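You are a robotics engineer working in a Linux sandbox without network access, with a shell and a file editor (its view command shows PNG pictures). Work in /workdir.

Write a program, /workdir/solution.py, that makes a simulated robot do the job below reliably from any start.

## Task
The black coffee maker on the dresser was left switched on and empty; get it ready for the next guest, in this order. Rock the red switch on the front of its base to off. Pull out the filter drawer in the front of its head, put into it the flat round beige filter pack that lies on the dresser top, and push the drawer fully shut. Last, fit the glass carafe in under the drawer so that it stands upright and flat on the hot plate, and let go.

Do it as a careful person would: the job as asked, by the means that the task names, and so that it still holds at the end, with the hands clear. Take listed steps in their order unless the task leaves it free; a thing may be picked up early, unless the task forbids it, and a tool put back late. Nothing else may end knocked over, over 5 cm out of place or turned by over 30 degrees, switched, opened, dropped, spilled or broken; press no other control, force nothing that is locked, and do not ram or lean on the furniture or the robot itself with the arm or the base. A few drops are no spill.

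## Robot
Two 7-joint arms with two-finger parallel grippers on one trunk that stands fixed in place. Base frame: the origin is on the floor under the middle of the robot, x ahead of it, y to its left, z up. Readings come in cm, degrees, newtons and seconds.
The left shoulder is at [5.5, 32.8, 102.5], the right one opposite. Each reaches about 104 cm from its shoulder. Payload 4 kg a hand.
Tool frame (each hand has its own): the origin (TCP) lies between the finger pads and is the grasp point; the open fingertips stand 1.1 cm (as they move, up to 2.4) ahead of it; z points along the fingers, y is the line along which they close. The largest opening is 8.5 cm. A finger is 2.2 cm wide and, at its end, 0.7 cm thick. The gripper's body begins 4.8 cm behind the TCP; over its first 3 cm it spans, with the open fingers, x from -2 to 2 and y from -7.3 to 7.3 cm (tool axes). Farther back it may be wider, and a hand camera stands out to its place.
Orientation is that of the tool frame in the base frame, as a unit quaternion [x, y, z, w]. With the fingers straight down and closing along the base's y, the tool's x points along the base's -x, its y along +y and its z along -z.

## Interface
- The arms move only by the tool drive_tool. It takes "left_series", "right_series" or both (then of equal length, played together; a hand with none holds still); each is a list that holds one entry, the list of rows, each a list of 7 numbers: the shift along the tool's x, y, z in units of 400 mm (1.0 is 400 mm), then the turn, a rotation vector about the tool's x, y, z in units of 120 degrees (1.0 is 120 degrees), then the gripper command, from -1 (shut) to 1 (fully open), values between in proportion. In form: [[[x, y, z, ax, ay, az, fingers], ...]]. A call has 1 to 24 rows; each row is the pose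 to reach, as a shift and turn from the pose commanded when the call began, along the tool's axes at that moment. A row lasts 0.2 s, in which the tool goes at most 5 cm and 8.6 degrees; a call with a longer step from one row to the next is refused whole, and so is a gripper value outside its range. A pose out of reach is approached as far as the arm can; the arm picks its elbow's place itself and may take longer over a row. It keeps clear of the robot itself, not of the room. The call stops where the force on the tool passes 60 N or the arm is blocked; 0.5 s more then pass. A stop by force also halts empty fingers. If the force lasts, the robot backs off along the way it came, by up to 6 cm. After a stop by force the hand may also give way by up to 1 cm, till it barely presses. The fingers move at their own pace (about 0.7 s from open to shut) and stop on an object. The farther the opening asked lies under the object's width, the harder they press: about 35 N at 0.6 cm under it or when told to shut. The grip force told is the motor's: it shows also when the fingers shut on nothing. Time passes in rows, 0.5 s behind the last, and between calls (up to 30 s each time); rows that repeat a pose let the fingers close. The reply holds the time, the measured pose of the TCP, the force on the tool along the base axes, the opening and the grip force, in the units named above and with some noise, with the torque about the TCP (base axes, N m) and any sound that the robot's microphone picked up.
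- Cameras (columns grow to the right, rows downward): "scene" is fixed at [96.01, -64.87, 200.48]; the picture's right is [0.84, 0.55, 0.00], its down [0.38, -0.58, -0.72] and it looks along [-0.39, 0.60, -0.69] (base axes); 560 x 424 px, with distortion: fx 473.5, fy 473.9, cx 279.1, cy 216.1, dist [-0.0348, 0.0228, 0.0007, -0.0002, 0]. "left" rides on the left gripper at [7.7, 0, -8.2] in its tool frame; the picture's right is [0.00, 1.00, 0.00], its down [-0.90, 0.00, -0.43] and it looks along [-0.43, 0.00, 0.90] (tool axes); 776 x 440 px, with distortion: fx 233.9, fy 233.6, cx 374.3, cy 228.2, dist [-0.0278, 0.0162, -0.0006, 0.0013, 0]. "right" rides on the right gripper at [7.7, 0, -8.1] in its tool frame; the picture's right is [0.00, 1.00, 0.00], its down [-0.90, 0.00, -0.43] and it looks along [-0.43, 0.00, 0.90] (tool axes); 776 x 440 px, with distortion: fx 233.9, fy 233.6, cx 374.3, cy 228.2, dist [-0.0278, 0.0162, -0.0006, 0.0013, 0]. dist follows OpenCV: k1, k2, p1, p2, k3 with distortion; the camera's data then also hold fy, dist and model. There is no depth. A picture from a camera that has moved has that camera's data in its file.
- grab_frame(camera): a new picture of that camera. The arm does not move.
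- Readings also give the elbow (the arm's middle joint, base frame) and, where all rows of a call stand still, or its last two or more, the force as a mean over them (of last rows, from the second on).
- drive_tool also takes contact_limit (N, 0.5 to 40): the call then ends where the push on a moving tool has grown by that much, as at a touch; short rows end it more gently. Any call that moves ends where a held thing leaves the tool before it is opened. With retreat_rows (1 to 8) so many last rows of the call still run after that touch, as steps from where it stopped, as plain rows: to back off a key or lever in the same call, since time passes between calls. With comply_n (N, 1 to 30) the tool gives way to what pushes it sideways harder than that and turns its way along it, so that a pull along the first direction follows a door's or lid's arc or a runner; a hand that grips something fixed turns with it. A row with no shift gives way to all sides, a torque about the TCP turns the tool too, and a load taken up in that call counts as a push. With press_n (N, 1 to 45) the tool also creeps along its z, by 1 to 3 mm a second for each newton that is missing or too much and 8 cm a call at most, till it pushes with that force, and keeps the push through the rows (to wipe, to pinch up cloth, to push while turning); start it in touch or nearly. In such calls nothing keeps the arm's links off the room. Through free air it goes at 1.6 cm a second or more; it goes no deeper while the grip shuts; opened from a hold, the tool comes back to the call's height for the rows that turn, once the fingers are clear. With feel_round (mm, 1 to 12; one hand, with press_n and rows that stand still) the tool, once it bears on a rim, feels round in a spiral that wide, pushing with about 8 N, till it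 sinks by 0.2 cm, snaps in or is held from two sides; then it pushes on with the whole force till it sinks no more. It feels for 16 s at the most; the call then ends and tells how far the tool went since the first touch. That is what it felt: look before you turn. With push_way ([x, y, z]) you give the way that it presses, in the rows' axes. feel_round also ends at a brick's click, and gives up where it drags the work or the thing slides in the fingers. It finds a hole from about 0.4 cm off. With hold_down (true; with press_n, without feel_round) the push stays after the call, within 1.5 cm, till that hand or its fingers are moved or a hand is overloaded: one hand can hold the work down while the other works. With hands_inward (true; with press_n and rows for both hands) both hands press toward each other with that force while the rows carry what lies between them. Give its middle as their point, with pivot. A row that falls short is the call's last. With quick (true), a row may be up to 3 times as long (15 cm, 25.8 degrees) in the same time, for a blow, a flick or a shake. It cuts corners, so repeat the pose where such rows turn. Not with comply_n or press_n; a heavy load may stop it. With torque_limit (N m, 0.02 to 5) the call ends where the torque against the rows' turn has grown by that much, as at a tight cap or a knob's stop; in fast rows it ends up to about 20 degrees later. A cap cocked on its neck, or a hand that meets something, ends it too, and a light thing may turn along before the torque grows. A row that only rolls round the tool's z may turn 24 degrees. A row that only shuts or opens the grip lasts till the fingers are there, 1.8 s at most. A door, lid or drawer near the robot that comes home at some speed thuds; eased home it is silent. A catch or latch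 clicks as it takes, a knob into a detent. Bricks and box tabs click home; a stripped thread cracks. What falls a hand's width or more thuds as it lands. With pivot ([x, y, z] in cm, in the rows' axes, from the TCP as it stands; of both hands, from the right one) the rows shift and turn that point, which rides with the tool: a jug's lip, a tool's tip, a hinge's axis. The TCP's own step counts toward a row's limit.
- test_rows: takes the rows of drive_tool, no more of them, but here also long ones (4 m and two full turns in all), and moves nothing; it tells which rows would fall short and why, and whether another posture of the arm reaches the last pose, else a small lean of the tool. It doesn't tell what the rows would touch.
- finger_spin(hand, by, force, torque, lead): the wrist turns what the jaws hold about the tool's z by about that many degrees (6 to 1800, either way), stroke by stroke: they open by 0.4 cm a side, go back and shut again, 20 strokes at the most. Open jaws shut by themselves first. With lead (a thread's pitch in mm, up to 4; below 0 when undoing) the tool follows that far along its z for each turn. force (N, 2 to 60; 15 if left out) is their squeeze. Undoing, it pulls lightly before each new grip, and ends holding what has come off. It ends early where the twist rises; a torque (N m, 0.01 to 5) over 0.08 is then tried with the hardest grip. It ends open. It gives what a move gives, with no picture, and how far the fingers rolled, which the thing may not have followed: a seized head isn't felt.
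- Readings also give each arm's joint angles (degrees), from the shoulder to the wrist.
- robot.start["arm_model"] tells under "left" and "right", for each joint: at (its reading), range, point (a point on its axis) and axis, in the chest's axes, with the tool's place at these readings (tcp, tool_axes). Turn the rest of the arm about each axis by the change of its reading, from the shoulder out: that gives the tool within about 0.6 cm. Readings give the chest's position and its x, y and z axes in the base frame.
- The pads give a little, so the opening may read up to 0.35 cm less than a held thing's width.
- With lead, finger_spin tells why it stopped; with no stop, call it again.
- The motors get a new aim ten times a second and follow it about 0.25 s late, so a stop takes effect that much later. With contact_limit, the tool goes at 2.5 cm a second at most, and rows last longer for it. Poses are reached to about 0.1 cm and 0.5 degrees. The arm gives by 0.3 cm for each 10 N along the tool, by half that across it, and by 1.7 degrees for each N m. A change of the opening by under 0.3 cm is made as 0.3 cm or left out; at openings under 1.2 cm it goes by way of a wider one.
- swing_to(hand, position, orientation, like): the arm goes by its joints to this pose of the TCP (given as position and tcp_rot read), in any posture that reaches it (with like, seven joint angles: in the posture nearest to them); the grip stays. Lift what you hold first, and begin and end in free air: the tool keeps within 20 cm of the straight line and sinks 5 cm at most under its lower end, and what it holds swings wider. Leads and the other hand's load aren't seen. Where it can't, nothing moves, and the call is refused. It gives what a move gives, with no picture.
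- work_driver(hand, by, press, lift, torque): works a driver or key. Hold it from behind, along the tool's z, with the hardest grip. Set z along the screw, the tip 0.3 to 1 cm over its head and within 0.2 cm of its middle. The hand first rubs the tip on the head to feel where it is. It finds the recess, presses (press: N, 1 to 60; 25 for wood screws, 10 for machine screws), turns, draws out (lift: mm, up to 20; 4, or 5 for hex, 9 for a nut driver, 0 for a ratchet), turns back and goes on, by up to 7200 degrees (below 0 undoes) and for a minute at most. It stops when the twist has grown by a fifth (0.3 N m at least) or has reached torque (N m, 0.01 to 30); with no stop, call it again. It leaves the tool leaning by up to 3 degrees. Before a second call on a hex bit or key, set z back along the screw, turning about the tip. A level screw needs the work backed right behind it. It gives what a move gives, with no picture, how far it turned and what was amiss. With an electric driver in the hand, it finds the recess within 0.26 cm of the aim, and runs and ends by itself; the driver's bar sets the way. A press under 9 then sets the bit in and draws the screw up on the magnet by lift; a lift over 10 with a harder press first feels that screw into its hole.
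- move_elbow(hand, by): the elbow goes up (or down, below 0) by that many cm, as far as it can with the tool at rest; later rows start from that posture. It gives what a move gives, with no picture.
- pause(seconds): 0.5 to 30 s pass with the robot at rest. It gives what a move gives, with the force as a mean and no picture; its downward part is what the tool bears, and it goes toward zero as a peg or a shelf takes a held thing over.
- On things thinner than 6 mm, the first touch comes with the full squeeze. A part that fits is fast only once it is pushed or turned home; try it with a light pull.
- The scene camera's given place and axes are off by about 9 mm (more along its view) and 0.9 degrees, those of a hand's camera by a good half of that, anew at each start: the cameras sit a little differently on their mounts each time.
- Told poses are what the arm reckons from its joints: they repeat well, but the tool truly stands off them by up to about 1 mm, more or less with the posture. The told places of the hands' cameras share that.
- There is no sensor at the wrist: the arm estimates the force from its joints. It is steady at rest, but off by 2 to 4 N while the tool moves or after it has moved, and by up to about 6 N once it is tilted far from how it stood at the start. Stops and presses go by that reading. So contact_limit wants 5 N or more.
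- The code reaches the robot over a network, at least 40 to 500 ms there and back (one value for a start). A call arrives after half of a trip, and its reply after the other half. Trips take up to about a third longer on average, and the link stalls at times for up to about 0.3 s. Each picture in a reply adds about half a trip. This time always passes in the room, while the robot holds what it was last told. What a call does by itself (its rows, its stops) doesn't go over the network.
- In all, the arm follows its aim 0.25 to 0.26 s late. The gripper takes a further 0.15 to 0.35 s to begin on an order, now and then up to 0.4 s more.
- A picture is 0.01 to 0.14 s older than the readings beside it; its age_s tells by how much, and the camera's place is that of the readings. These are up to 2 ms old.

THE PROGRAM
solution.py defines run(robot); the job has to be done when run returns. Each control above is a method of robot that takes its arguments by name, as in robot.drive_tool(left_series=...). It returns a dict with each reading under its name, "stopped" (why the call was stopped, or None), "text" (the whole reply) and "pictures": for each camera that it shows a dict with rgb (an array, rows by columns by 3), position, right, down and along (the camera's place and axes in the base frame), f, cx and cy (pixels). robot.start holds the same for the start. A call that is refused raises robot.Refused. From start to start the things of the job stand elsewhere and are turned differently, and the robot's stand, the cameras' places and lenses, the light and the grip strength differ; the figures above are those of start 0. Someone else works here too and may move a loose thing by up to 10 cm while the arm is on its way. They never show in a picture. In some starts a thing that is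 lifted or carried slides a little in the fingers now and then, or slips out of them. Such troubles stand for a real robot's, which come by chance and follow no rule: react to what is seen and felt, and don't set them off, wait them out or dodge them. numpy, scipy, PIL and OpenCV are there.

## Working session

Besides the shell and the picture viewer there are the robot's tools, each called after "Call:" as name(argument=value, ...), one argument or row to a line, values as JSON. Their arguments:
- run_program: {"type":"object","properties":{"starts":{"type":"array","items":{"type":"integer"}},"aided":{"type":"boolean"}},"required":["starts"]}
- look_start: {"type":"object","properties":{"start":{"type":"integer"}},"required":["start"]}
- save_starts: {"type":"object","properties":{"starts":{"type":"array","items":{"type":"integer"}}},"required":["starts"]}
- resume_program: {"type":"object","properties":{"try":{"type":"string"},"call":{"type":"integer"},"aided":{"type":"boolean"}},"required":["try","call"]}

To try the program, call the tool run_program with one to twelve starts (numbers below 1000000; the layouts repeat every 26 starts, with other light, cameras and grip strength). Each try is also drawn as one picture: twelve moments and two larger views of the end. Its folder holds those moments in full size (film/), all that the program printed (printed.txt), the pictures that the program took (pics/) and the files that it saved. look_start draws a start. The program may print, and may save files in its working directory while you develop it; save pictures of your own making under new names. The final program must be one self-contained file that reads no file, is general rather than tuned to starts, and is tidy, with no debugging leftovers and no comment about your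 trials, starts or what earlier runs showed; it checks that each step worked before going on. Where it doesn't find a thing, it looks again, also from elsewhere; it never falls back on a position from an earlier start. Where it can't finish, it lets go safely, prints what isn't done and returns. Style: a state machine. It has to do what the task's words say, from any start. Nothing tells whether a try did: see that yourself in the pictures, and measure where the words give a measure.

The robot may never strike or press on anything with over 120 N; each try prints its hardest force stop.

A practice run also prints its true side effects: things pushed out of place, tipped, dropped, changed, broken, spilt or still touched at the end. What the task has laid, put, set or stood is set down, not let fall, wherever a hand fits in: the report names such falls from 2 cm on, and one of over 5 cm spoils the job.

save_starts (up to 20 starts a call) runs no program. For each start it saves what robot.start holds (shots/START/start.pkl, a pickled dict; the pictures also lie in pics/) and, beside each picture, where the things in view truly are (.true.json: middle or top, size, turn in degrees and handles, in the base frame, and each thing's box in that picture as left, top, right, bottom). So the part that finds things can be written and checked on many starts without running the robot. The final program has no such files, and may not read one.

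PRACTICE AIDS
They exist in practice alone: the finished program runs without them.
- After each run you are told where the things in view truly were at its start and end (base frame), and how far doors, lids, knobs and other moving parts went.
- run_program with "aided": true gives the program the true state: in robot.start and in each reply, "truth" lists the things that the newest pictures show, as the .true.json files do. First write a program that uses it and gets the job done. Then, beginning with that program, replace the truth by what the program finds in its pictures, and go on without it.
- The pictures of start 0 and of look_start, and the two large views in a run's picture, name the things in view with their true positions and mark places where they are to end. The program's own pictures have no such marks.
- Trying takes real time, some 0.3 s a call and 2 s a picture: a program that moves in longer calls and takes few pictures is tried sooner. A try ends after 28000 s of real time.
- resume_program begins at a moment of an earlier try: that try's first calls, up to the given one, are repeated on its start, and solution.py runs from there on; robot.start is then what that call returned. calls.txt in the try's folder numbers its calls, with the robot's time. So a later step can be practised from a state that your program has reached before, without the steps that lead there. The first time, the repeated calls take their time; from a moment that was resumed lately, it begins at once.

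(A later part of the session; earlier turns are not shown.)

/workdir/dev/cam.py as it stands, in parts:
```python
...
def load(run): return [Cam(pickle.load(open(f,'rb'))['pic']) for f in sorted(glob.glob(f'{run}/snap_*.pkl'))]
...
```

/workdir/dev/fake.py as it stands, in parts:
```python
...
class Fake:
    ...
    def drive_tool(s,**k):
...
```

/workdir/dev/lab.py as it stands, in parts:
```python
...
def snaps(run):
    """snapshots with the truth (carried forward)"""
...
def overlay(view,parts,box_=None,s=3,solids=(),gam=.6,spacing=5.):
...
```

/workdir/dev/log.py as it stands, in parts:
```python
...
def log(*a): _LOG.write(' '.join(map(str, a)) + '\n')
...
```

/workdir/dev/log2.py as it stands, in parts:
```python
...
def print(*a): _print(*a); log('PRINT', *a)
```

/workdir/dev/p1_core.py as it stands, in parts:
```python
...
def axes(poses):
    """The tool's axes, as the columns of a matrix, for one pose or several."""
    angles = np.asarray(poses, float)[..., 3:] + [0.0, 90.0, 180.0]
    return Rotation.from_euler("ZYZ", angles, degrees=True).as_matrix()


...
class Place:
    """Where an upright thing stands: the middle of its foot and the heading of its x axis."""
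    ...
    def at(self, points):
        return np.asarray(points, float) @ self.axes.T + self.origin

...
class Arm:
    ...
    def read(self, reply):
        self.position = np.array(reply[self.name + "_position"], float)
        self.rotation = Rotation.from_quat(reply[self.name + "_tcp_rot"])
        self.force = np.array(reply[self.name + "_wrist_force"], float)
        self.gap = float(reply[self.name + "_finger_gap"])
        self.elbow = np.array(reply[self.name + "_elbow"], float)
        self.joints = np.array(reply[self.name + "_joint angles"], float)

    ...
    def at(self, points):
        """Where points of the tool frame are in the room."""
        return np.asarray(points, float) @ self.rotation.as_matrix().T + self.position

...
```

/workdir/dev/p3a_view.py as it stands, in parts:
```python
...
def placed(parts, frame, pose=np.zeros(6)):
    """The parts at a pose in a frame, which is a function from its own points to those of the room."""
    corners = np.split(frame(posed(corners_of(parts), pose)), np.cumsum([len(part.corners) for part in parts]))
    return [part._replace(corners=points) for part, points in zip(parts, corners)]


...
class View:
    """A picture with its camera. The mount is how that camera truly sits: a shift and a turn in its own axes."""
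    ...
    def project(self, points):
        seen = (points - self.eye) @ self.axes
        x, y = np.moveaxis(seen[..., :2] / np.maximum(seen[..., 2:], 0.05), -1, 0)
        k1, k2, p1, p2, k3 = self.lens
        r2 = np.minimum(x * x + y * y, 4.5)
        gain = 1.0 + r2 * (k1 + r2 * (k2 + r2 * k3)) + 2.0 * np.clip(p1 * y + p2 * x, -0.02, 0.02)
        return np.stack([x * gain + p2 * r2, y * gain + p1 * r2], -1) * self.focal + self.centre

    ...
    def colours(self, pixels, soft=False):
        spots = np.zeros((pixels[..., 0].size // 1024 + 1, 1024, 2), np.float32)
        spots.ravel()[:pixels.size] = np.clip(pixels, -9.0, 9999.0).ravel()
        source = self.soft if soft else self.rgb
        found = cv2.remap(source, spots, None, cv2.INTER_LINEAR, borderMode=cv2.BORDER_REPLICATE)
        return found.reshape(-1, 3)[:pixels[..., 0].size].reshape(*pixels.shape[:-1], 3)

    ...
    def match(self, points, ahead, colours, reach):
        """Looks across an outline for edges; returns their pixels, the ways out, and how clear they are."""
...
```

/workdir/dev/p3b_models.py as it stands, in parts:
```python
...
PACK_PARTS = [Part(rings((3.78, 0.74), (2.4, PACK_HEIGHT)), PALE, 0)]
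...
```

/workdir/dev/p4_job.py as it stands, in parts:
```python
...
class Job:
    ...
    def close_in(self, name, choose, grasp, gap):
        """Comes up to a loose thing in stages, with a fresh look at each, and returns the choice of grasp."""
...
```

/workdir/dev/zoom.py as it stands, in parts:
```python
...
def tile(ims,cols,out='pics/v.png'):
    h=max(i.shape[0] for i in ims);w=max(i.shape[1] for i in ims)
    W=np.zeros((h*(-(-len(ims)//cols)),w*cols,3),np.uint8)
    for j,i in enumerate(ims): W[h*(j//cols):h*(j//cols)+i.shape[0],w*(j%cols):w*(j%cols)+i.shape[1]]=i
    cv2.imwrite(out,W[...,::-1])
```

```bash
cd /workdir; grep -n "take_pack" -B1 -A1 runs/023_start30/log.txt | cut -c1-220 | head -30; grep -h "grip<take_pack" runs/02[0-3]*/log.txt | cut -c1-200; python - <<'E'
import pickle
d=pickle.load(open('/workdir/runs/023_start30/snap_15_close_in.pkl','rb'))
for t in d['rep']['truth']:
    if 'pack' in t['name']: print(t)
print(d['rep']['text'])
d=pickle.load(open('/workdir/runs/023_start30/snap_16_close_in.pkl','rb'))
for t in d['rep']['truth']:
    if 'pack' in t['name']: print(t)
E
```

```text
95-   ERR M [ 0.13  0.10  0.02 -0.07] P [ 0.03  0.04  0.02] C [ 0.05  0.06  0.03  1.03]
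96:l 101.2 close_in<take_pack     [52.54, 15.77, 118.66, -19.94, 30.18, -0.15] F[-1.4, -0.2, -0.6] g8.51 q[-57, 38, -121, 116, 88, 57, -73] e[19, 55, 136] 
97-LOOK 15 close_in       l 0.5s q m0.71 c0.72 h0.68 p1.04 g22.82 seen cgmp lamp False out 9.80 M[72.72  6.56 115.02  0.02] P[-16.90  7.96 -0.01] C[-1.61 -32.05 -0.00 79.10]
--
99-   ERR M [ 0.12  0.06  0.02  0.02] P [ 0.02  0.02  0.02] C [-0.01  0.08  0.02  1.12]
100:l 103.5 take_pack<load_pack    [54.81, 14.94, 118.54, -19.86, 30.08, -0.2] F[-1.1, 0.4, 0.3] g8.51 q[-53, 38, -116, 114, 89, 55, -73] e[20, 54, 136] 
101:l 105.2 feel<take_pack         [55.24, 14.76, 117.46, -19.86, 30.08, -0.2] F[-1.8, 1.0, 0.7] g8.51 q[-52, 38, -113, 115, 91, 54, -75] e[21, 54, 136] 
102:l 107.5 feel<take_pack         [55.29, 14.8, 116.51, -19.89, 30.06, 0.06] F[0.4, 1.3, 2.5] g8.51 q[-51, 38, -112, 116, 93, 53, -76] e[21, 54, 136] 
103:l 108.6 take_pack<load_pack    [55.24, 14.78, 116.93, -19.94, 30.18, -0.15] F[-0.3, -0.6, -1.6] g8.51 q[-51, 38, -113, 115, 92, 53, -76] e[21, 54, 136] 
104:l 110.8 grip<take_pack         [55.19, 14.77, 117.01, -19.99, 30.16, -0.33] F[0.4, -0.7, -2.3] g6.75 q[-52, 38, -113, 115, 92, 54, -75] e[21, 54, 136] heard: crack
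105:l 112.2 grip<take_pack         [55.22, 14.78, 117.03, -19.78, 30.07, 0.17] F[0.4, 0.1, -1.1] g8.51 q[-51, 38, -113, 115, 92, 54, -75] e[21, 54, 136] 
106-PRINT load_pack: the fingers missed the pack
--
118-   ERR M [ 0.07  0.12  0.02 -0.05] C [-0.06  0.19  0.02  1.29]
119:l 124.3 close_in<take_pack     [50.49, 16.73, 119.97, -19.78, 30.07, 0.17] F[-0.9, -1.2, 0.6] g8.51 q[-61, 38, -127, 117, 84, 59, -71] e[17, 56, 136] 
120-LOOK 18 search         l 0.7s q m0.65 c0.69 h0.78 p0.63 g19.26 seen cgm lamp False out 9.90 M[72.66  6.63 115.02 -0.06] C[-1.55 -32.00  0.00 79.35]
--
143-   ERR M [ 0.14  0.10  0.02 -0.04] C [ 0.02  0.11  0.03  1.16]
144:l 145.9 close_in<take_pack     [52.63, 15.96, 118.71, -19.8, 29.95, 0.01] F[-1.9, 1.7, 0.2] g8.51 q[-58, 37, -120, 116, 87, 54, -73] e[18, 55, 137] 
145-LOOK 22 close_in       l 0.7s q m0.69 c0.74 h0.65 p0.60 g19.99 seen cgm lamp False out 9.90 M[72.76  6.58 115.02 -0.17] C[-1.52 -32.04 -0.00 79.27]
--
147-   ERR M [ 0.16  0.08  0.02 -0.17] C [ 0.01  0.11  0.02  1.10]
148:l 148.5 take_pack<load_pack    [54.97, 15.13, 118.55, -19.74, 29.94, -0.05] F[-2.2, 0.3, -1.0] g8.51 q[-54, 36, -115, 114, 89, 52, -72] e[19, 54, 137] 
149:l 150.2 feel<take_pack         [55.33, 14.98, 117.48, -19.8, 29.95, 0.01] F[-0.1, -0.5, 0.1] g8.51 q[-53, 36, -113, 115, 91, 51, -74] e[19, 53, 137] 
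150:l 152.5 feel<take_pack         [55.38, 14.97, 116.5, -19.63, 29.96, 0.06] F[-0.9, 0.3, 1.9] g8.51 q[-53, 36, -111, 116, 93, 51, -76] e[20, 53, 137] 
151:l 153.6 take_pack<load_pack    [55.38, 14.99, 116.98, -19.76, 30.04, -0.07] F[0.0, -0.8, 0.9] g8.51 q[-53, 36, -112, 115, 92, 51, -75] e[20, 53, 137] 
152:l 156.0 grip<take_pack         [55.36, 14.99, 117.01, -19.63, 29.96, 0.06] F[-0.1, -0.9, 1.0] g6.72 q[-53, 36, -112, 115, 92, 51, -75] e[20, 53, 137] 
153:l 157.8 grip<take_pack         [55.48, 14.96, 117.01, -19.63, 29.96, 0.06] F[-1.4, 0.3, -0.2] g8.48 q[-53, 36, -112, 115, 92, 51, -75] e[20, 53, 137] 
154-PRINT load_pack: the fingers missed the pack
--
l  94.0 grip<take_pack         [58.6, 11.49, 116.99, -19.62, 29.9, 0.32] F[-1.7, 0.7, -2.4] g7.11 q[-41, 36, -102, 110, 94, 52, -76] e[23, 50, 137] 
l 100.7 grip<take_pack         [67.62, 14.8, 116.94, -19.92, 30.31, 0.01] F[-0.7, 1.7, -1.3] g6.96 q[-39, 37, -87, 98, 88, 39, -62] e[24, 49, 136] 
l 123.0 grip<take_pack         [65.98, 15.46, 116.92, -19.91, 30.09, 0.3] F[-1.2, 1.2, -0.3] g7.28 q[-42, 33, -87, 101, 85, 34, -63] e[22, 49, 138] 
l  96.2 grip<take_pack         [53.63, 11.5, 116.78, -20.07, 30.05, 0.01] F[-2.2, 2.3, 3.1] g7.08 q[-43, 39, -113, 116, 95, 61, -81] e[24, 52, 136] 
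l 122.6 grip<take_pack         [66.55, 7.06, 116.95, -19.85, 29.92, -0.16] F[1.0, -0.6, 2.1] g7.32 q[-25, 43, -91, 96, 98, 54, -71] e[31, 46, 134] 
l 114.3 grip<take_pack         [58.88, 17.19, 116.9, -20.1, 29.99, -0.41] F[-1.7, 0.7, -2.3] g6.95 q[-54, 38, -108, 112, 91, 47, -70] e[20, 55, 136] 
l 134.4 grip<take_pack         [59.03, 15.5, 116.98, -59.79, 29.94, 0.1] F[0.0, -1.2, 1.5] g6.84 q[-57, 43, -90, 94, 6, 35, 45] e[20, 57, 134] 
l 108.8 grip<take_pack         [68.53, 7.96, 116.86, -19.69, 29.97, 0.13] F[1.4, -0.7, 0.9] g7.07 q[-25, 39, -84, 93, 93, 46, -68] e[29, 45, 135] 
l 137.7 grip<take_pack         [66.48, 7.02, 116.86, -19.89, 30.06, 0.06] F[0.1, -1.9, 4.9] g7.32 q[-25, 38, -85, 96, 94, 48, -71] e[28, 45, 136] 
r 184.8 grip<take_pack         [59.65, -36.0, 116.99, -14.72, 30.0, 0.01] F[-0.2, -4.0, 2.2] g7.12 q[-64, 33, -105, 112, 94, 63, -88] e[15, -54, 138] 
l  97.1 grip<take_pack         [64.95, 10.61, 116.85, -20.24, 30.04, -0.04] F[1.0, -0.8, 2.9] g7.24 q[-34, 39, -92, 100, 94, 48, -70] e[27, 48, 136] 
l 115.5 grip<take_pack         [59.59, 14.23, 117.05, -19.8, 29.95, 0.01] F[2.8, 1.9, 6.7] g7.19 q[-46, 39, -105, 110, 94, 51, -72] e[23, 52, 136] 
l 110.8 grip<take_pack         [55.19, 14.77, 117.01, -19.99, 30.16, -0.33] F[0.4, -0.7, -2.3] g6.75 q[-52, 38, -113, 115, 92, 54, -75] e[21, 54, 136] heard: crack
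l 112.2 grip<take_pack         [55.22, 14.78, 117.03, -19.78, 30.07, 0.17] F[0.4, 0.1, -1.1] g8.51 q[-51, 38, -113, 115, 92, 54, -75] e[21, 54, 136] 
l 156.0 grip<take_pack         [55.36, 14.99, 117.01, -19.63, 29.96, 0.06] F[-0.1, -0.9, 1.0] g6.72 q[-53, 36, -112, 115, 92, 51, -75] e[20, 53, 137] 
l 157.8 grip<take_pack         [55.48, 14.96, 117.01, -19.63, 29.96, 0.06] F[-1.4, 0.3, -0.2] g8.48 q[-53, 36, -112, 115, 92, 51, -75] e[20, 53, 137] 
l 199.1 grip<take_pack         [55.72, 15.32, 116.96, -20.01, 30.19, -0.09] F[-2.6, 0.0, -0.6] g6.64 q[-53, 38, -112, 115, 92, 51, -74] e[20, 54, 136] 
l 200.8 grip<take_pack         [55.72, 15.33, 116.96, -20.01, 30.19, -0.09] F[-2.3, -0.1, -0.8] g8.51 q[-53, 38, -112, 115, 92, 51, -74] e[20, 54, 136] 
l 252.7 grip<take_pack         [55.85, 15.53, 116.91, -20.07, 30.05, 0.01] F[-1.8, -0.2, 0.6] g6.61 q[-52, 39, -113, 115, 92, 53, -74] e[21, 54, 136] 
l 254.6 grip<take_pack         [55.85, 15.53, 116.91, -20.07, 30.05, 0.01] F[-1.7, -0.3, 0.0] g8.48 q[-52, 39, -113, 115, 92, 53, -74] e[21, 54, 136] 
l 280.4 grip<take_pack         [55.99, 15.73, 116.91, -20.2, 30.13, -0.12] F[-0.5, 0.7, 0.7] g6.61 q[-53, 38, -112, 115, 92, 52, -74] e[20, 54, 136] 
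l 282.3 grip<take_pack         [55.98, 15.73, 116.91, -20.2, 30.13, -0.12] F[-0.3, 0.6, 0.7] g8.48 q[-53, 38, -112, 115, 92, 52, -74] e[20, 54, 136] 
l 326.2 grip<take_pack         [56.03, 15.98, 116.94, -20.01, 30.19, -0.09] F[-1.6, 0.8, -0.8] g6.61 q[-54, 38, -112, 115, 91, 50, -73] e[20, 54, 136] 
l 328.1 grip<take_pack         [56.03, 15.98, 116.94, -20.01, 30.19, -0.09] F[-1.5, 0.7, -1.3] g8.48 q[-54, 38, -112, 115, 91, 50, -73] e[20, 54, 136] 
l 384.5 grip<take_pack         [56.08, 16.16, 116.93, -20.13, 30.06, 0.08] F[-0.9, 0.7, -1.0] g6.61 q[-54, 38, -112, 115, 92, 50, -73] e[20, 54, 136] 
l 386.2 grip<take_pack         [56.08, 16.16, 116.93, -19.95, 30.07, 0.12] F[-0.7, 0.6, -1.3] g8.48 q[-54, 38, -112, 115, 92, 50, -73] e[20, 54, 136] 
l 119.3 grip<take_pack         [63.51, 5.87, 116.91, -29.97, 29.84, -0.1] F[-0.4, 1.8, 0.8] g6.96 q[-32, 37, -88, 99, 87, 37, -61] e[26, 47, 137] 
l  99.6 grip<take_pack         [54.89, 21.81, 116.96, -10.42, 30.0, -0.36] F[-0.6, -0.1, 0.4] g6.97 q[-60, 38, -118, 118, 92, 58, -80] e[17, 56, 136] 
l 117.7 grip<take_pack         [58.96, 22.7, 116.84, -10.26, 29.86, -0.05] F[0.7, 2.8, 0.9] g6.76 q[-58, 38, -110, 114, 94, 53, -76] e[18, 55, 136] 
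l 108.2 grip<take_pack         [59.24, 13.99, 116.88, -19.5, 29.94, -0.07] F[-3.0, -1.1, 3.9] g7.15 q[-46, 37, -104, 110, 93, 49, -74] e[22, 52, 137] 
{'name': 'regular coffee filter pack', 'centre': [55.8, 14.5, 115.7], 'size': [7.5, 7.1, 1.4], 'yaw': 149.0, 'tilt': 0, 'foot_top_z': [115.0, 116.4]}
taken
{'name': 'regular coffee filter pack', 'centre': [55.9, 14.5, 115.7], 'size': [7.5, 7.1, 1.4], 'yaw': 149.0, 'tilt': 0, 'foot_top_z': [115.0, 116.4]}
```

```bash
cd /workdir; python - <<'E'
import pickle,glob
for r in sorted(glob.glob('runs/0[12]*')):
    row=[]
    for f in sorted(glob.glob(r+'/snap_*.pkl')):
        d=pickle.load(open(f,'rb'))
        rep=d['rep']
        for h in('left','right'):
            g=rep.get(h+'_finger_gap');F=rep.get(h+'_gripper_force')
            if g is not None and F is not None and F>3: row.append((round(g,2),F))
    if row:
        pk=[x for x in row if 6<x[0]<8];tab=[x for x in row if 4.5<x[0]<5.5];hd=[x for x in row if .7<x[0]<2]
        print(r[5:],'pack',pk[:3],'tab',tab[:1],'handle',hd[:1])
E
cat runs/023_start30/printed.txt | tail -20
```

```text
load_pack: the fingers missed the pack
load_pack: the fingers missed the pack
load_pack: the fingers missed the pack
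load_pack: the fingers missed the pack
load_pack: the fingers missed the pack
load_pack: the fingers missed the pack
load_pack: the fingers missed the pack
Not done: put the filter pack into the drawer; shut the drawer; stand the carafe on the hot plate
```

```bash
cd /workdir; python - <<'E'
import pickle,glob
d=pickle.load(open('runs/023_start38/snap_16_lower_pack.pkl','rb'))
print({k:v for k,v in d['rep'].items() if k!='truth'})
E
cat runs/023_start30/calls.txt | head -5; ls runs/023_start30/pics | head
```

```text
{'stopped': None, 'text': 'taken', 'taken': ''}
1 1.4 s drive_tool
2 8.6 s swing_to
3 10.1 s drive_tool
4 17.0 s swing_to
5 17.2 s grab_frame
000_left.json
000_left.png
000_right.json
000_right.png
000_scene.json
000_scene.png
007_left.json
007_left.png
008_right.json
008_right.png
```

```bash
cd /workdir; cat > solution.py <<'E'
def run(robot):
    print(robot.start['left_finger_gap'], robot.start['left_gripper_force'])
    for op in [7.9, 7.55, 7.2, 6.85, 6.5, 6.15, 5.0, 0]:
        r = robot.drive_tool(left_series=[[[0,0,0,0,0,0, 2*op/8.5-1]]*3])
        print(op, r['t'], r['left_finger_gap'], r['left_gripper_force'], r['left_wrist_force'], [l for l in r['text'].split('\n') if 'heard' in l])
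        r = robot.pause(seconds=1.0)
        print('   ', r['t'], r['left_finger_gap'], r['left_gripper_force'], r['left_wrist_force'], [l for l in r['text'].split('\n') if 'heard' in l])
E
```

```text
(no output)
```

Call:
resume_program(
  try="023_start30",
  call=69,
  aided=true,
)

```text
start 30: the program ran to its end; ended at 135 s after 16 calls; force stops 0; side effects: coffee pack broken; coffee pack is still touched; picture: runs/024_start30/film.png
truly, at the start (base frame, cm): coffee maker switch middle [66.2, 2.5, 116.3], turned to 12.0 degrees (shut -12.0, open 12.0); coffee maker filter drawer middle [72.1, 6.5, 131.1], slid to 0.0 (shut 0.0, open 10.0); regular coffee filter pack middle [55.8, 14.5, 115.7], turned 149.0 degrees; coffee carafe middle [70.7, -27.6, 119.9], turned 78.0 degrees; coffee maker hot plate top [72.8, 6.5, 117.5], turned -90.0 degrees; television power key middle [71.4, 24.6, 126.0], slid to -0.0 (shut 0.0, open 0.2); top dresser drawer middle [62.3, 51.3, 90.7], slid to 0.0 (shut 0.0, open 35.2); television channel up key middle [71.4, 24.6, 129.0], slid to -0.0 (shut 0.0, open 0.2); television channel down key middle [71.4, 24.6, 132.0], slid to -0.0 (shut 0.0, open 0.2); television volume up key middle [71.4, 24.6, 135.0], slid to -0.0 (shut 0.0, open 0.2); television volume down key middle [71.4, 24.6, 138.0], slid to -0.0 (shut 0.0, open 0.2)
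truly, at the end (base frame, cm): coffee maker switch middle [66.0, 2.5, 116.2], turned to -12.0 degrees (shut -12.0, open 12.0); coffee maker filter drawer middle [61.9, 6.5, 131.1], slid to 10.0 (shut 0.0, open 10.0); regular coffee filter pack middle [56.0, 14.4, 115.7], turned 149.0 degrees; brewer basket top [62.6, 6.5, 129.7], turned -90.0 degrees; coffee carafe middle [70.7, -27.6, 119.9], turned 78.0 degrees; coffee maker hot plate top [72.6, 6.5, 117.5], turned -90.0 degrees; television power key middle [71.4, 24.6, 126.0], slid to -0.0 (shut 0.0, open 0.2); television channel up key middle [71.4, 24.6, 129.0], slid to -0.0 (shut 0.0, open 0.2); coffee maker middle [76.8, 6.5, 125.8], turned -90.0 degrees; television channel down key middle [71.4, 24.6, 132.0], slid to -0.0 (shut 0.0, open 0.2); television volume up key middle [71.4, 24.6, 135.0], slid to -0.0 (shut 0.0, open 0.2); television volume down key middle [71.4, 24.6, 138.0], slid to -0.0 (shut 0.0, open 0.2); coffee maker water tank middle [83.5, 6.5, 125.2], turned -90.0 degrees
truly, parts that move: coffee maker switch turns from -12 (shut) to 12 (open) degrees: 12 at the start, -12 to 12 on the way, -12 at the end; coffee maker filter drawer slides from 0 (shut) to 100 (open) mm: 0 at the start, 0 to 100 on the way, 100 at the end; television power key slides from 0 (shut) to 2 (open) mm: -0 at the start, -0 to -0 on the way, -0 at the end; top dresser drawer slides from 0 (shut) to 352 (open) mm: 0 at the start, 0 to 0 on the way, 0 at the end; television channel up key slides from 0 (shut) to 2 (open) mm: -0 at the start, -0 to -0 on the way, -0 at the end; television channel down key slides from 0 (shut) to 2 (open) mm: -0 at the start, -0 to -0 on the way, -0 at the end; television volume up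 key slides from 0 (shut) to 2 (open) mm: -0 at the start, -0 to -0 on the way, -0 at the end; television volume down key slides from 0 (shut) to 2 (open) mm: -0 at the start, -0 to -0 on the way, -0 at the end
8.51 0.0
7.9 110.2 7.92 0.1 [-0.4, -0.6, -1.5] []
    111.9 7.92 0.1 [-0.4, -0.5, -1.5] []
7.55 113.2 7.59 0.0 [-0.4, -0.6, -1.6] []
    114.9 7.59 0.2 [-0.3, -0.6, -1.5] []
7.2 116.2 7.31 2.7 [-0.4, -0.6, -1.3] []
    118.0 7.31 2.0 [-0.4, -0.6, -1.2] []
6.85 119.5 7.2 17.0 [-0.5, -0.4, -0.7] []
    121.4 7.2 17.1 [-0.3, -0.7, -1.3] []
6.5 123.2 6.92 18.1 [-0.2, -1.0, -1.2] []
    124.9 6.92 17.8 [-0.1, -0.8, -1.3] []
6.15 127.1 6.69 25.4 [-0.2, -1.0, -1.1] ['heard: crack']
    128.8 6.69 25.2 [-0.1, -1.0, -1.2] []
5.0 130.1 6.33 37.5 [-1.2, -0.8, 0.6] []
    131.8 6.27 35.7 [-1.8, 0.1, 1.6] []
0 133.2 6.27 35.8 [-1.8, 0.2, 1.7] []
    134.9 6.27 36.1 [-1.7, 0.1, 1.6] []
```

```bash
cd /workdir; for r in 023_start22 023_start27 023_start28 023_start34 023_start37 023_start38 023_start39; do t=$(grep -m1 "grip<take_pack" runs/$r/log.txt | awk '{print $2}'); g=$(grep -m1 "grip<take_pack" runs/$r/log.txt | grep -o " g[0-9.]*"); echo $r $t $g $(grep " $t s" runs/$r/calls.txt); python - <<E
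import pickle,glob
d=pickle.load(open(sorted(glob.glob('runs/$r/snap_*close_in.pkl'))[0],'rb'))
print([ (t['size'],t['yaw']) for t in d['rep']['truth'] if 'pack' in t['name']])
E
done; cat dev/show.py dev/zoom.py
```

```text
023_start22 184.8 g g7.12 129 184.8 s drive_tool
[([7.5, 7.1, 1.4], -44.0)]
023_start27 97.1 g g7.24 65 97.1 s drive_tool
[([7.5, 7.1, 1.4], 135.0)]
023_start28 115.5 g g7.19 72 115.5 s drive_tool
[([7.5, 7.1, 1.4], -115.0)]
023_start34 119.3 g g6.96 66 119.3 s drive_tool
[([7.5, 7.1, 1.4], 6.0)]
023_start37 99.6 g g6.97 70 99.6 s drive_tool
[([7.5, 7.1, 1.4], 112.0)]
023_start38 117.7 g g6.76 72 117.7 s drive_tool
[([7.5, 7.1, 1.4], -56.0)]
023_start39 108.2 g g7.15 72 108.2 s drive_tool
[([7.5, 7.1, 1.4], 79.0)]
__name__='x';exec(open('/workdir/dev/replay.py').read())
ims=[]
class Stop(Exception): pass
for a in sys.argv[1:]:
    run,ns=a.split(':');ns=[int(n) for n in ns.split(',')]
    def hook(S,d,arm):
        n=int(d['tag'].split('_')[0])
        if n in ns:
            v=View(d['pic'],S.mounts[d['cam']]);v.cover(placed(hand_parts(arm.gap),arm.at));im=(255*(d['pic']['rgb']/255.)**.7).astype(np.uint8).copy()
            car=placed(CARAFE_PARTS,lambda p:arm.at(S.hang[0]+p@(S.hang[1:]-S.hang[0]))) if d.get('held')=='carafe' else S.carafe and placed(CARAFE_PARTS,S.carafe.at)
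            for parts,sol,col in((placed(maker_parts(S.out),S.maker.at),S.carafe_solids(),(0,255,0)),(car,S.maker_solids(),(0,200,255)),(S.pack and placed(PACK_PARTS,S.pack.at),[],(255,0,255))):
                if parts:
                    tr=v.trace(parts,5.,sol)
                    for p in v.project(tr.blend@corners_of(parts)): cv2.circle(im,tuple((p*8).astype(int)),7,col,-1,cv2.LINE_AA,3)
            cv2.putText(im,run+' '+d['tag'],(5,430),0,.5,(0,255,0));ims.append(im)
        if n>=max(ns): raise Stop
    try: replay(run,False,hook)
    except Stop: pass
tile(ims,2)
import sys,pickle,numpy as np,cv2
def zoom(rgb,box,s,gam=.6,step=10):
    x0,y0,x1,y1=box
    im=(255*(rgb[y0:y1,x0:x1]/255.)**gam).astype(np.uint8)
    im=cv2.resize(im,None,fx=s,fy=s,interpolation=cv2.INTER_CUBIC)
    for x in range(-(-x0//step)*step,x1,step):
        u=int((x-x0+.5)*s); cv2.line(im,(u,0),(u,6),(0,255,0))
        if x%(2*step)==0: cv2.putText(im,str(x),(u-12,18),0,.38,(0,255,0))
    for y in range(-(-y0//step)*step,y1,step):
        v=int((y-y0+.5)*s); cv2.line(im,(0,v),(6,v),(0,255,0))
        if y%(2*step)==0: cv2.putText(im,str(y),(8,v+4),0,.38,(0,255,0))
    return im
def tile(ims,cols,out='pics/v.png'):
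    h=max(i.shape[0] for i in ims);w=max(i.shape[1] for i in ims)
    W=np.zeros((h*(-(-len(ims)//cols)),w*cols,3),np.uint8)
    for j,i in enumerate(ims): W[h*(j//cols):h*(j//cols)+i.shape[0],w*(j%cols):w*(j%cols)+i.shape[1]]=i
    cv2.imwrite(out,W[...,::-1])
```

```bash
cd /workdir; cat > solution.py <<'E'
def run(robot):
    print(robot.start['left_finger_gap'], robot.start['left_gripper_force'])
    for op in [7.7, 7.39, 7.08, 6.77, 6.46, 6.15, 5.0, 0]:
        r = robot.drive_tool(left_series=[[[0,0,0,0,0,0, 2*op/8.5-1]]*3])
        print(op, r['t'], r['left_finger_gap'], r['left_gripper_force'], r['left_wrist_force'], [l for l in r['text'].split('\n') if 'heard' in l])
E
OMP_NUM_THREADS=1 python - <<'E'
exec(open('/workdir/dev/lab.py').read())
L=snaps('023_start30')
ims=[]
for n in (15,22,28,53):
    d=L[n];v=View(d['pic'],d['before']['mounts']['left'])
    parts=placed(PACK_PARTS,d['P'].at)
    ims.append(overlay(v,parts,None,560))
tile(ims,2)
E
```

```text
(no output)
```

View /workdir/pics/v.png

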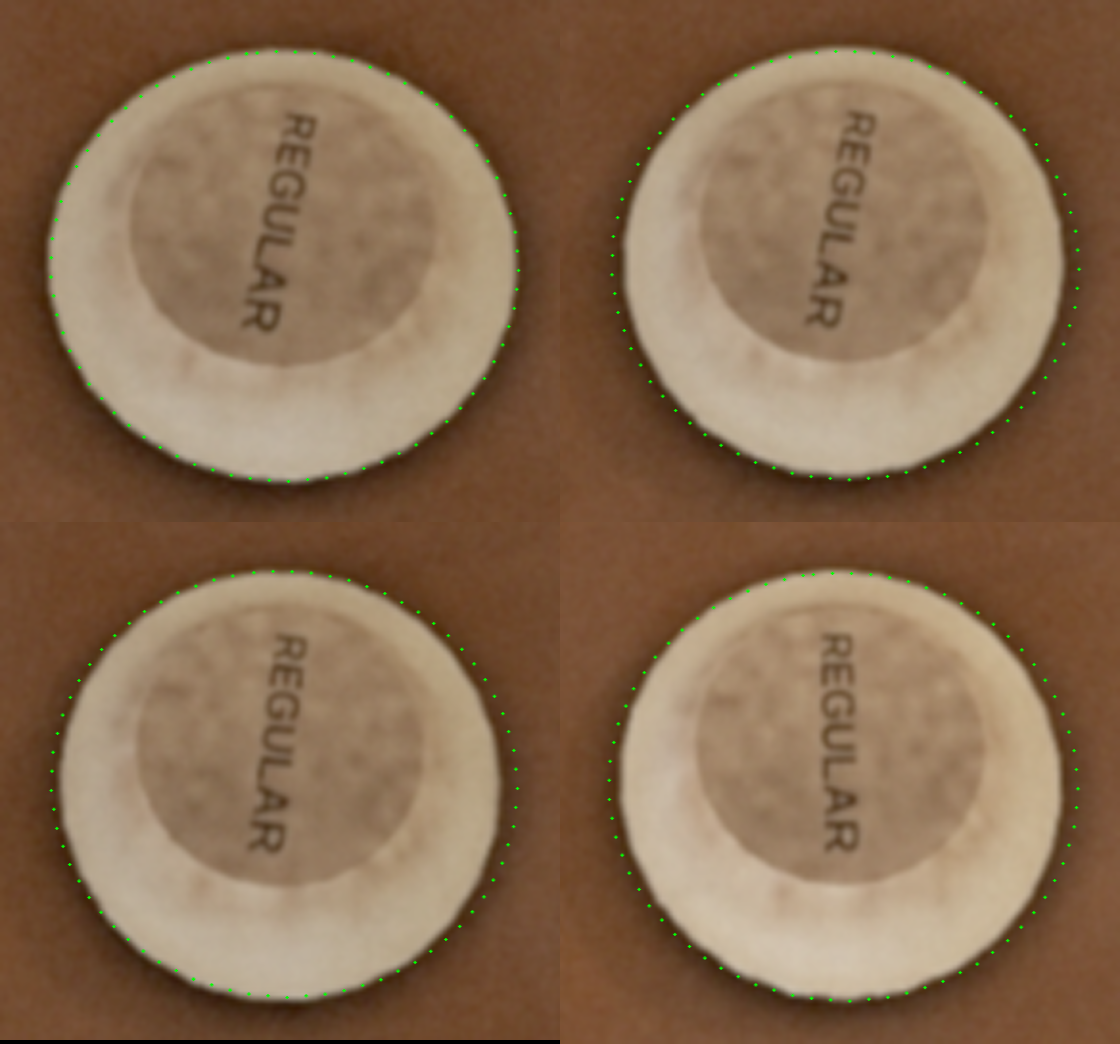

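Call:
resume_program(
  try="023_start27",
  call=64,
)

```text
start 27: the program ran to its end; ended at 105 s after 8 calls; force stops 0; side effects: coffee pack is still touched; picture: runs/025_start27/film.png
truly, at the start (base frame, cm): coffee maker switch middle [76.2, -2.5, 116.3], turned to 12.0 degrees (shut -12.0, open 12.0); coffee maker filter drawer middle [82.1, 1.5, 131.1], slid to 0.0 (shut 0.0, open 10.0); regular coffee filter pack middle [65.5, 10.5, 115.7], turned 135.0 degrees; coffee carafe middle [74.7, -25.4, 119.9], turned 1.0 degrees; coffee maker hot plate top [82.8, 1.5, 117.5], turned -90.0 degrees; top dresser drawer middle [72.3, 46.3, 90.7], slid to 0.0 (shut 0.0, open 35.2)
truly, at the end (base frame, cm): coffee maker switch middle [76.0, -2.5, 116.2], turned to -12.0 degrees (shut -12.0, open 12.0); coffee maker filter drawer middle [72.0, 1.5, 131.1], slid to 10.0 (shut 0.0, open 10.0); regular coffee filter pack middle [65.5, 10.5, 115.7], turned 135.0 degrees; brewer basket top [72.7, 1.5, 129.7], turned -90.0 degrees; coffee carafe middle [74.7, -25.4, 119.9], turned 1.0 degrees; coffee maker hot plate top [82.7, 1.5, 117.5], turned -90.0 degrees; television channel up key middle [81.4, 19.6, 129.0], slid to -0.0 (shut 0.0, open 0.2); television channel down key middle [81.4, 19.6, 132.0], slid to -0.0 (shut 0.0, open 0.2); coffee maker middle [86.9, 1.5, 125.8], turned -90.0 degrees; television volume up key middle [81.4, 19.6, 135.0], slid to -0.0 (shut 0.0, open 0.2); television volume down key middle [81.4, 19.6, 138.0], slid to -0.0 (shut 0.0, open 0.2); coffee maker water tank middle [93.5, 1.5, 125.2], turned -90.0 degrees; top dresser drawer middle [72.3, 46.3, 90.7], slid to 0.0 (shut 0.0, open 35.2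)
truly, parts that move: coffee maker switch turns from -12 (shut) to 12 (open) degrees: 12 at the start, -12 to 12 on the way, -12 at the end; coffee maker filter drawer slides from 0 (shut) to 100 (open) mm: 0 at the start, 0 to 100 on the way, 100 at the end; top dresser drawer slides from 0 (shut) to 352 (open) mm: 0 at the start, 0 to 0 on the way, 0 at the end; television channel up key slides from 0 (shut) to 2 (open) mm: -0 at the start, -0 to -0 on the way, -0 at the end; television channel down key slides from 0 (shut) to 2 (open) mm: -0 at the start, -0 to -0 on the way, -0 at the end; television volume up key slides from 0 (shut) to 2 (open) mm: -0 at the start, -0 to -0 on the way, -0 at the end; television volume down key slides from 0 (shut) to 2 (open) mm: -0 at the start, -0 to -0 on the way, -0 at the end
8.53 0.1
7.7 96.4 7.72 0.0 [1.1, -0.7, 2.8] []
7.39 97.6 7.45 0.1 [1.1, -0.8, 2.6] []
7.08 98.8 7.34 5.3 [0.9, -0.5, 3.2] []
6.77 100.2 7.28 14.6 [0.6, -0.5, 3.2] []
6.46 101.8 7.28 20.7 [0.9, -0.6, 2.8] []
6.15 103.0 7.21 32.5 [0.9, -0.6, 3.1] []
5.0 104.2 7.21 32.8 [0.7, -0.6, 3.3] []
0 105.4 7.21 33.3 [0.8, -0.6, 3.1] []
```

```bash
cd /workdir; ls -d runs/016*; for r in runs/016*; do echo == $r; cat $r/printed.txt | tail -5; grep -n "left the tool" -B6 -A3 $r/log.txt | cut -c1-230 | head -40; done
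```

```text
runs/016_start10
runs/016_start17
runs/016_start19
runs/016_start3
runs/016_start5
runs/016_start6
== runs/016_start10
set_pack_aside: the left hand did not get there: stopped in row 3 (left hand): the held thing left the tool; the commanded pose is now the measured one
load_pack: no hand has room to take the pack
load_pack: no hand has room to take the pack
load_pack: no hand has room to take the pack
Not done: put the filter pack into the drawer; shut the drawer; stand the carafe on the hot plate
115-l 175.0 take_pack<load_pack    [58.33, 12.37, 116.95, -19.64, 29.84, 0.33] F[-4.4, -0.1, -2.1] g8.51 q[139, 2, 121, 114, -19, 8, 19] e[6, 31, 144] 
116-l 177.3 grip<take_pack         [58.32, 12.35, 116.99, -19.75, 29.82, 0.22] F[-4.3, 0.3, -2.0] g6.95 q[139, 2, 122, 114, -19, 8, 19] e[6, 31, 144] 
117-l 178.5 take_pack<load_pack    [58.31, 12.36, 117.77, -19.81, 29.83, 0.29] F[-1.8, -0.2, -3.5] g6.95 q[141, 3, 124, 112, -22, 10, 21] e[5, 30, 145] 
118-l 181.8 carry<lower_pack       [52.83, 11.15, 139.01, -44.67, 45.01, 0.13] F[-2.3, 0.6, -2.3] g6.95 q[151, -9, 131, 52, -12, 81, 25] e[12, 34, 144] 
119-l 183.8 carry<lower_pack       [58.74, 4.18, 141.39, -49.67, 42.37, 0.22] F[-0.6, 0.3, -1.6] g6.95 q[175, -27, 119, 27, 18, 88, 15] e[25, 33, 140] 
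120-l 184.9 carry<lower_pack       [59.92, 3.66, 140.3, -47.62, 43.27, 0.04] F[-1.2, 0.9, -2.8] g6.95 q[175, -32, 98, 28, 40, 90, 8] e[28, 33, 139] left hand out of reach, approached as far as the arm can: row 1 (row 1: joint 1 at
121:l 186.6 carry<set_pack_aside   [56.79, 7.0, 140.39, -47.37, 43.2, 0.18] F[-0.8, -1.4, -0.8] g6.12 q[159, -28, 91, 40, 34, 86, 6] e[24, 39, 140] heard: thud | stopped in row 3 (left hand): the held thing left the tool; the comm
122-TRUTH search maker [ 72.7   1.4 115. ] 0.0 0 sw -12.0 dr 9.97 pack [-30.8   7.8 -15.7] 30 car [ -3.86 -21.4    0.  ] 148.0 0
123-l 188.8 grip<travel            [56.8, 7.0, 140.37, -47.37, 43.28, 0.06] F[0.2, -1.5, -1.9] g8.51 q[160, -28, 91, 40, 34, 86, 6] e[24, 38, 140] heard: thud
124-l 190.8 travel<close_in        [45.37, 6.64, 135.13, -13.92, 36.7, -0.17] F[-2.5, 2.3, -2.7] g8.51 q[100, -10, 37, 80, 45, 71, -49] e[8, 39, 144] 
== runs/016_start17
fit_carafe: the right hand did not get there: out of reach
The coffee maker is ready.
== runs/016_start19
load_pack: the left hand did not get there: out of reach
set_pack_aside: the left hand did not get there: stopped in row 7 (left hand): the held thing left the tool; the commanded pose is now the measured one
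The coffee maker is ready.
54-l  84.0 carry<lower_pack       [66.32, 2.95, 138.86, -45.4, 37.85, -0.38] F[-0.1, -0.7, 3.9] g6.91 q[174, -35, 102, 30, 38, 78, 8] e[30, 34, 137] 
55-TRUTH lower_pack maker [ 77.7   1.4 115. ] 0.0 0 sw -12.0 dr 10.0 pack [-11.1   1.2  21.9] 11 car [-21.81 -15.11   0.  ] -157.0 0
56-l  85.4 lower_pack<load_pack   [66.75, 2.53, 137.65, -45.16, 39.02, -0.22] F[-1.1, 0.3, 1.2] g6.91 q[176, -38, 95, 30, 47, 81, 6] e[31, 34, 136] left hand out of reach, approached as far as the arm can: row 3 (row 3: joint 1 at
57-l  87.5 carry<set_pack_aside   [60.42, 5.41, 140.1, -40.51, 38.13, -0.17] F[0.3, 0.5, 1.2] g6.91 q[159, -29, 88, 46, 42, 76, -4] e[25, 39, 140] 
58-l  88.9 carry<set_pack_aside   [58.24, 11.05, 137.61, -45.26, 39.1, -0.48] F[1.4, 0.0, 1.0] g6.91 q[140, -31, 76, 57, 36, 74, 2] e[23, 46, 139] 
59-l  91.1 carry<set_pack_aside   [60.67, 11.62, 127.67, -12.83, 34.55, -0.51] F[-0.5, -1.5, 1.4] g6.91 q[132, -11, 92, 87, 43, 44, -40] e[12, 38, 144] 
60:l  93.1 carry<set_pack_aside   [62.98, 12.07, 117.91, 18.75, 29.92, -0.13] F[-0.5, -1.1, -1.6] g6.26 q[175, -36, 102, 90, 95, 90, -98] e[30, 34, 137] stopped in row 7 (left hand): the held thing left the tool; the commanded pos
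61-TRUTH search maker [ 77.7   1.4 115. ] 0.0 0 sw -12.0 dr 10.0 pack [-14.4  10.5   0. ] 0 car [-21.81 -15.11   0.  ] -157.0 0
62-l  95.2 grip<travel            [62.99, 12.07, 117.87, 19.06, 30.0, 0.05] F[-0.5, -0.3, -0.5] g8.53 q[175, -36, 102, 90, 95, 90, -98] e[30, 34, 137] 
63-l  97.0 travel<close_in        [55.4, 14.8, 130.03, -20.15, 30.16, 0.06] F[0.9, -1.1, 1.6] g8.53 q[132, -41, 50, 96, 82, 75, -55] e[25, 53, 134] 
== runs/016_start3
load_pack: the left hand did not get there: out of reach
load_pack: the left hand did not get there: out of reach
load_pack: the left hand did not get there: out of reach
load_pack: the left hand did not get there: stopped in row 12 (left hand): the held thing left the tool; the commanded pose is now the measured one
Not done: put the filter pack into the drawer; shut the drawer; stand the carafe on the hot plate
67-l 103.1 take_pack<load_pack    [57.64, 13.0, 118.42, -19.64, 29.84, 0.33] F[-3.5, 2.4, 0.9] g8.53 q[125, -32, 70, 113, 87, 46, -72] e[19, 50, 139] 
68-l 104.7 feel<take_pack         [58.13, 12.87, 117.4, -19.7, 29.85, 0.4] F[-3.1, 1.3, -0.4] g8.53 q[127, -33, 72, 114, 90, 46, -74] e[20, 50, 138] 
69-l 106.9 feel<take_pack         [58.06, 12.87, 116.52, -19.8, 29.8, 0.04] F[-2.8, 2.5, 4.8] g8.53 q[127, -33, 73, 115, 92, 46, -77] e[20, 50, 138] 
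70-l 108.0 take_pack<load_pack    [58.06, 12.89, 116.91, -19.64, 29.84, 0.33] F[-2.4, 3.3, -1.3] g8.53 q[127, -33, 72, 114, 91, 46, -76] e[20, 50, 138] 
71-l 110.1 grip<take_pack         [58.05, 12.89, 116.96, -19.8, 30.33, 0.12] F[-1.4, 1.3, 1.8] g6.96 q[127, -33, 72, 114, 90, 46, -75] e[20, 50, 138] 
72-l 111.3 take_pack<load_pack    [58.15, 12.85, 117.7, -19.8, 30.33, 0.12] F[-1.3, 2.3, 0.6] g6.96 q[127, -33, 71, 113, 88, 46, -73] e[20, 50, 138] 
73:l 114.4 carry<lower_pack       [52.96, 11.31, 138.88, -45.26, 45.13, -0.07] F[-0.3, 1.2, 0.6] g5.92 q[147, -34, 61, 52, 52, 92, -7] e[26, 45, 138] heard: thud | stopped in row 11 (left hand): the held thing left the tool; the c
74-TRUTH search maker [ 72.7   1.5 115. ] 0.0 0 sw -12.0 dr 10.0 pack [-17.7  11.4   0. ] 0 car [  4.95 -18.36   0.  ] -83.0 0
75-l 116.6 grip<travel            [52.95, 11.27, 138.85, -45.18, 45.15, -0.15] F[-0.5, 0.6, -0.1] g8.53 q[147, -34, 61, 52, 52, 92, -7] e[26, 45, 138] 
76-l 118.6 travel<close_in        [47.06, 15.79, 130.03, -20.09, 29.93, -0.15] F[-1.9, 2.3, 0.6] g8.53 q[106, -32, 35, 104, 66, 66, -57] e[13, 54, 138] 
--
170-l 258.1 take_pack<load_pack    [58.04, 13.13, 118.42, -20.09, 29.77, -0.12] F[-1.8, 1.4, -0.6] g8.53 q[124, -31, 71, 112, 86, 44, -72] e[19, 50, 139] 
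171-l 259.7 feel<take_pack         [58.49, 12.98, 117.38, -19.95, 29.69, 0.02] F[-2.8, 1.7, 1.4] g8.53 q[126, -31, 73, 113, 89, 43, -74] e[19, 50, 139] 
172-l 261.9 feel<take_pack         [58.47, 12.95, 116.5, -19.96, 29.63, 0.03] F[-1.6, 1.4, 3.4] g8.53 q[126, -31, 75, 115, 91, 42, -77] e[19, 50, 139] 
173-l 263.0 take_pack<load_pack    [58.48, 12.98, 116.91, -19.91, 29.78, -0.07] F[-3.2, 1.2, -1.7] g8.53 q[126, -31, 74, 114, 90, 42, -75] e[19, 50, 139] 
174-l 265.3 grip<take_pack         [58.45, 12.97, 116.94, -20.02, 29.76, -0.18] F[-3.4, 1.5, 1.1] g7.16 q[126, -31, 74, 114, 90, 42, -75] e[19, 50, 139] 
175-l 266.5 take_pack<load_pack    [58.45, 12.99, 117.67, -20.02, 29.76, -0.18] F[-2.3, 1.9, -0.7] g7.16 q[125, -31, 73, 113, 88, 43, -74] e[19, 50, 139] 
176:l 269.8 carry<lower_pack       [52.8, 11.28, 138.93, -44.87, 45.06, -0.07] F[0.1, 0.5, -1.7] g6.03 q[146, -33, 62, 52, 51, 91, -7] e[25, 45, 138] heard: thud | stopped in row 12 (left hand): the held thing left the tool; the c
177-l 271.5 travel<rest            [47.14, 22.09, 142.42, -30.05, 35.09, -0.13] F[-1.4, 2.3, 1.7] g6.35 q[113, -34, 35, 70, 54, 86, -22] e[16, 54, 137] 
178-l 273.1 travel<rest            [41.42, 32.88, 145.91, -15.29, 24.92, -0.3] F[-1.4, 0.5, 0.8] g6.35 q[92, -39, 15, 78, 62, 88, -32] e[8, 60, 135] 
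== runs/016_start5
The coffee maker is ready.
== runs/016_start6
load_pack: the left hand did not get there: out of reach
set_pack_aside: the left hand did not get there: out of reach
load_pack: the left hand did not get there: out of reach
set_pack_aside: the left hand did not get there: out of reach
Not done: put the filter pack into the drawer; shut the drawer; stand the carafe on the hot plate
```

```bash
cd /workdir; OMP_NUM_THREADS=1 python - <<'E'
exec(open('/workdir/dev/lab.py').read())
import re
for run in sorted(os.listdir('runs')):
    if not ('017'<=run[:3]<='023'): continue
    try: lines=open(f'runs/{run}/log.txt').read().split('\n')
    except Exception: continue
    pose=None;out=[];held=False;slipc=''
    for i,l in enumerate(lines):
        m=re.match(r'[lr] +([\d.]+) (\S+) +(\[.*?\]) F.*? g([\d.]+)',l)
        if m:
            pose=np.array(eval(m.group(3)));gap=float(m.group(4));who=m.group(2);t=m.group(1)
            if who=='grip<take_pack' and gap<8 and 'P' in dir():
                held=True;out.append('grip t%s g%.2f %s'%(t,gap,(P-pose[:3])@axes(pose)))
            elif held and who.startswith('grip'): held=False
            if 'left the tool' in l: out.append('LEFT')
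        m=re.match(r'TRUTH (\S+) maker \[(.*?)\] (\S+) .*pack \[(.*?)\] (\d+)',l)
        if m:
            M=Place([float(x) for x in m.group(2).split()],float(m.group(3)));tilt=int(m.group(5));P=M.at([float(x) for x in m.group(4).split()])+[0,0,.7]
            if held: out.append('%s t%s g%.2f %s tilt %d pitch %.0f'%(m.group(1),t,gap,(P-pose[:3])@axes(pose),tilt,pose[4]))
    print(run,' | '.join(out[:4]))
E
```

```text
017_start3 LEFT
018_start17 grip t79.5 g7.33 [-0.73 -0.05  1.23] | lower_pack t88.0 g7.33 [-0.72 -0.05  1.29] tilt 11 pitch 41
018_start22 grip t124.5 g7.08 [-0.79  0.07  1.23] | lower_pack t136.5 g7.08 [-0.77  0.05  1.24] tilt 15 pitch 45
018_start3 grip t80.2 g7.08 [-0.67  0.03  1.09] | grip t123.6 g6.99 [-0.78  0.01  1.15] | grip t166.6 g7.08 [-0.75 -0.1   1.2 ] | grip t208.3 g7.16 [-0.79 -0.    1.11]
019_start3 grip t84.1 g7.08 [-0.77  0.03  1.17] | lower_pack t96.4 g7.05 [-0.7  -0.02  1.19] tilt 15 pitch 45
019_start6 grip t109.2 g7.32 [-0.76 -0.    1.2 ] | lower_pack t120.2 g7.32 [-0.72 -0.09  1.24] tilt 1 pitch 31
020_start10 grip t94.0 g7.11 [-0.79  0.08  1.22] | lower_pack t106.0 g7.11 [-0.75  0.02  1.3 ] tilt 15 pitch 45
020_start24 grip t100.7 g6.96 [-0.7   0.05  1.27] | LEFT | search t106.0 g6.35 [-7.37 -0.16 11.24] tilt 0 pitch 31 | grip t123.0 g7.28 [-0.72  0.04  1.19]
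020_start3 grip t96.2 g7.08 [-0.63 -0.01  1.06] | lower_pack t108.8 g6.96 [-0.55  0.03  1.32] tilt 16 pitch 45
020_start6 grip t122.6 g7.32 [-0.78  0.06  1.15] | lower_pack t140.5 g7.32 [-0.74 -0.03  1.22] tilt 1 pitch 31
020_start7 grip t114.3 g6.95 [-0.76 -0.01  1.08] | lower_pack t132.0 g6.95 [-0.67 -0.04  1.18] tilt 10 pitch 40
020_start9 grip t134.4 g6.84 [-0.8  -0.07  1.17] | lower_pack t148.8 g6.68 [-0.76  0.    1.64] tilt 15 pitch 45
021_start0 
021_start22 
021_start6 
022_start0 grip t108.8 g7.07 [-0.69  0.05  1.12] | lower_pack t121.4 g7.07 [-0.61 -0.06  1.19] tilt 1 pitch 31
022_start6 grip t137.7 g7.32 [-0.67 -0.    1.15] | lower_pack t154.4 g7.32 [-0.65 -0.01  1.15] tilt 1 pitch 31
023_start22 grip t184.8 g7.12 [-0.73  0.    1.32] | lower_pack t197.2 g7.12 [-0.67 -0.01  1.36] tilt 15 pitch 45
023_start27 grip t97.1 g7.24 [-0.72 -0.09  1.06] | lower_pack t108.8 g7.24 [-0.61 -0.05  0.98] tilt 1 pitch 31
023_start28 grip t115.5 g7.19 [-0.84  0.01  1.24] | lower_pack t132.6 g7.19 [-0.82  0.05  1.27] tilt 10 pitch 40
023_start30 grip t110.8 g6.75 [-0.8   0.04  1.23] | grip t156.0 g6.72 [-0.8   0.28  1.24] | grip t199.1 g6.64 [-0.76  0.42  1.21] | grip t252.7 g6.61 [-0.76  0.25  1.1 ]
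023_start34 grip t119.3 g6.96 [-0.7   0.02  1.21] | lower_pack t132.4 g6.96 [-0.67 -0.03  1.29] tilt 8 pitch 38
023_start37 grip t99.6 g6.97 [-0.73 -0.02  1.25] | lower_pack t112.3 g6.97 [-0.68  0.    1.29] tilt 15 pitch 45
023_start38 grip t117.7 g6.76 [-0.61  0.06  1.23] | lower_pack t135.2 g6.76 [-0.69  0.01  1.29] tilt 12 pitch 42
023_start39 grip t108.2 g7.15 [-0.71  0.09  1.13] | lower_pack t123.8 g7.15 [-0.68 -0.08  1.13] tilt 10 pitch 40
```

```bash
cd /workdir; OMP_NUM_THREADS=1 python - <<'E'
exec(open('/workdir/dev/lab.py').read())
ims=[]
for run in ('023_start38','023_start37','023_start34','023_start39','023_start28','023_start22'):
    L=snaps(run)
    d=[d for d in L if 'lower_pack' in d['tag'] and not d['held']][0];v=View(d['pic'],d['before']['mounts'][d['cam']])
    parts=placed(PACK_PARTS,d['P'].at)
    ims.append(overlay(v,parts,None,400))
    print(run,[l for l in open(f'runs/{run}/log.txt') if l.startswith('LOOK '+d['tag'][:2])][0][:90], v.colours(v.project(d['P'].at([[0,0,1.4],[3,0,1],[4.3,0,0],[0,4.3,0]]))))
tile(ims,3)
E
```

```text
023_start38 LOOK 17 lower_pack     l 1.0s q m0.49 c0.83 h0.42 p0.65 seen cgm lamp None out 10.00 M[77. [[76.21 57.84 39.41]
 [38.86 31.02 21.45]
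 [ 5.38  2.51  2.2 ]
 [ 8.29  5.27  4.11]]
023_start37 LOOK 17 lower_pack     l 0.7s q m0.55 c0.76 h0.37 p0.70 seen gmp lamp None out 10.00 M[72. [[118.82  87.84  58.77]
 [ 63.24  47.75  31.05]
 [ 11.7    8.21   4.33]
 [ 29.14  22.45  16.2 ]]
023_start34 LOOK 17 lower_pack     l 0.5s q m0.56 c0.82 h0.59 p1.04 seen cgmp lamp None out 9.90 M[77. [[92.71 65.82 42.56]
 [54.64 38.94 24.77]
 [ 3.28  1.66  0.46]
 [16.65 11.82  7.73]]
023_start39 LOOK 17 lower_pack     l 0.8s q m0.41 c0.83 h0.28 p1.04 seen gp lamp None out 10.00 M[77.6 [[54.04 38.13 20.71]
 [30.67 23.29 12.96]
 [ 0.81  0.24  0.24]
 [ 7.27  3.59  3.26]]
023_start28 LOOK 17 lower_pack     l 0.7s q m0.46 c0.75 h0.62 p1.04 seen cgmp lamp None out 10.00 M[77 [[110.88  81.77  55.9 ]
 [ 48.63  34.85  21.46]
 [  4.09   3.05   0.95]
 [ 23.49  17.49  11.25]]
023_start22 LOOK 27 lower_pack     r 0.7s q m0.47 c0.30 p1.04 seen mp lamp None out 10.00 M[63.07 -53. [[70.41 52.99 38.62]
 [39.12 31.14 22.8 ]
 [10.14  7.38  5.22]
 [11.97  9.47  7.04]]
```

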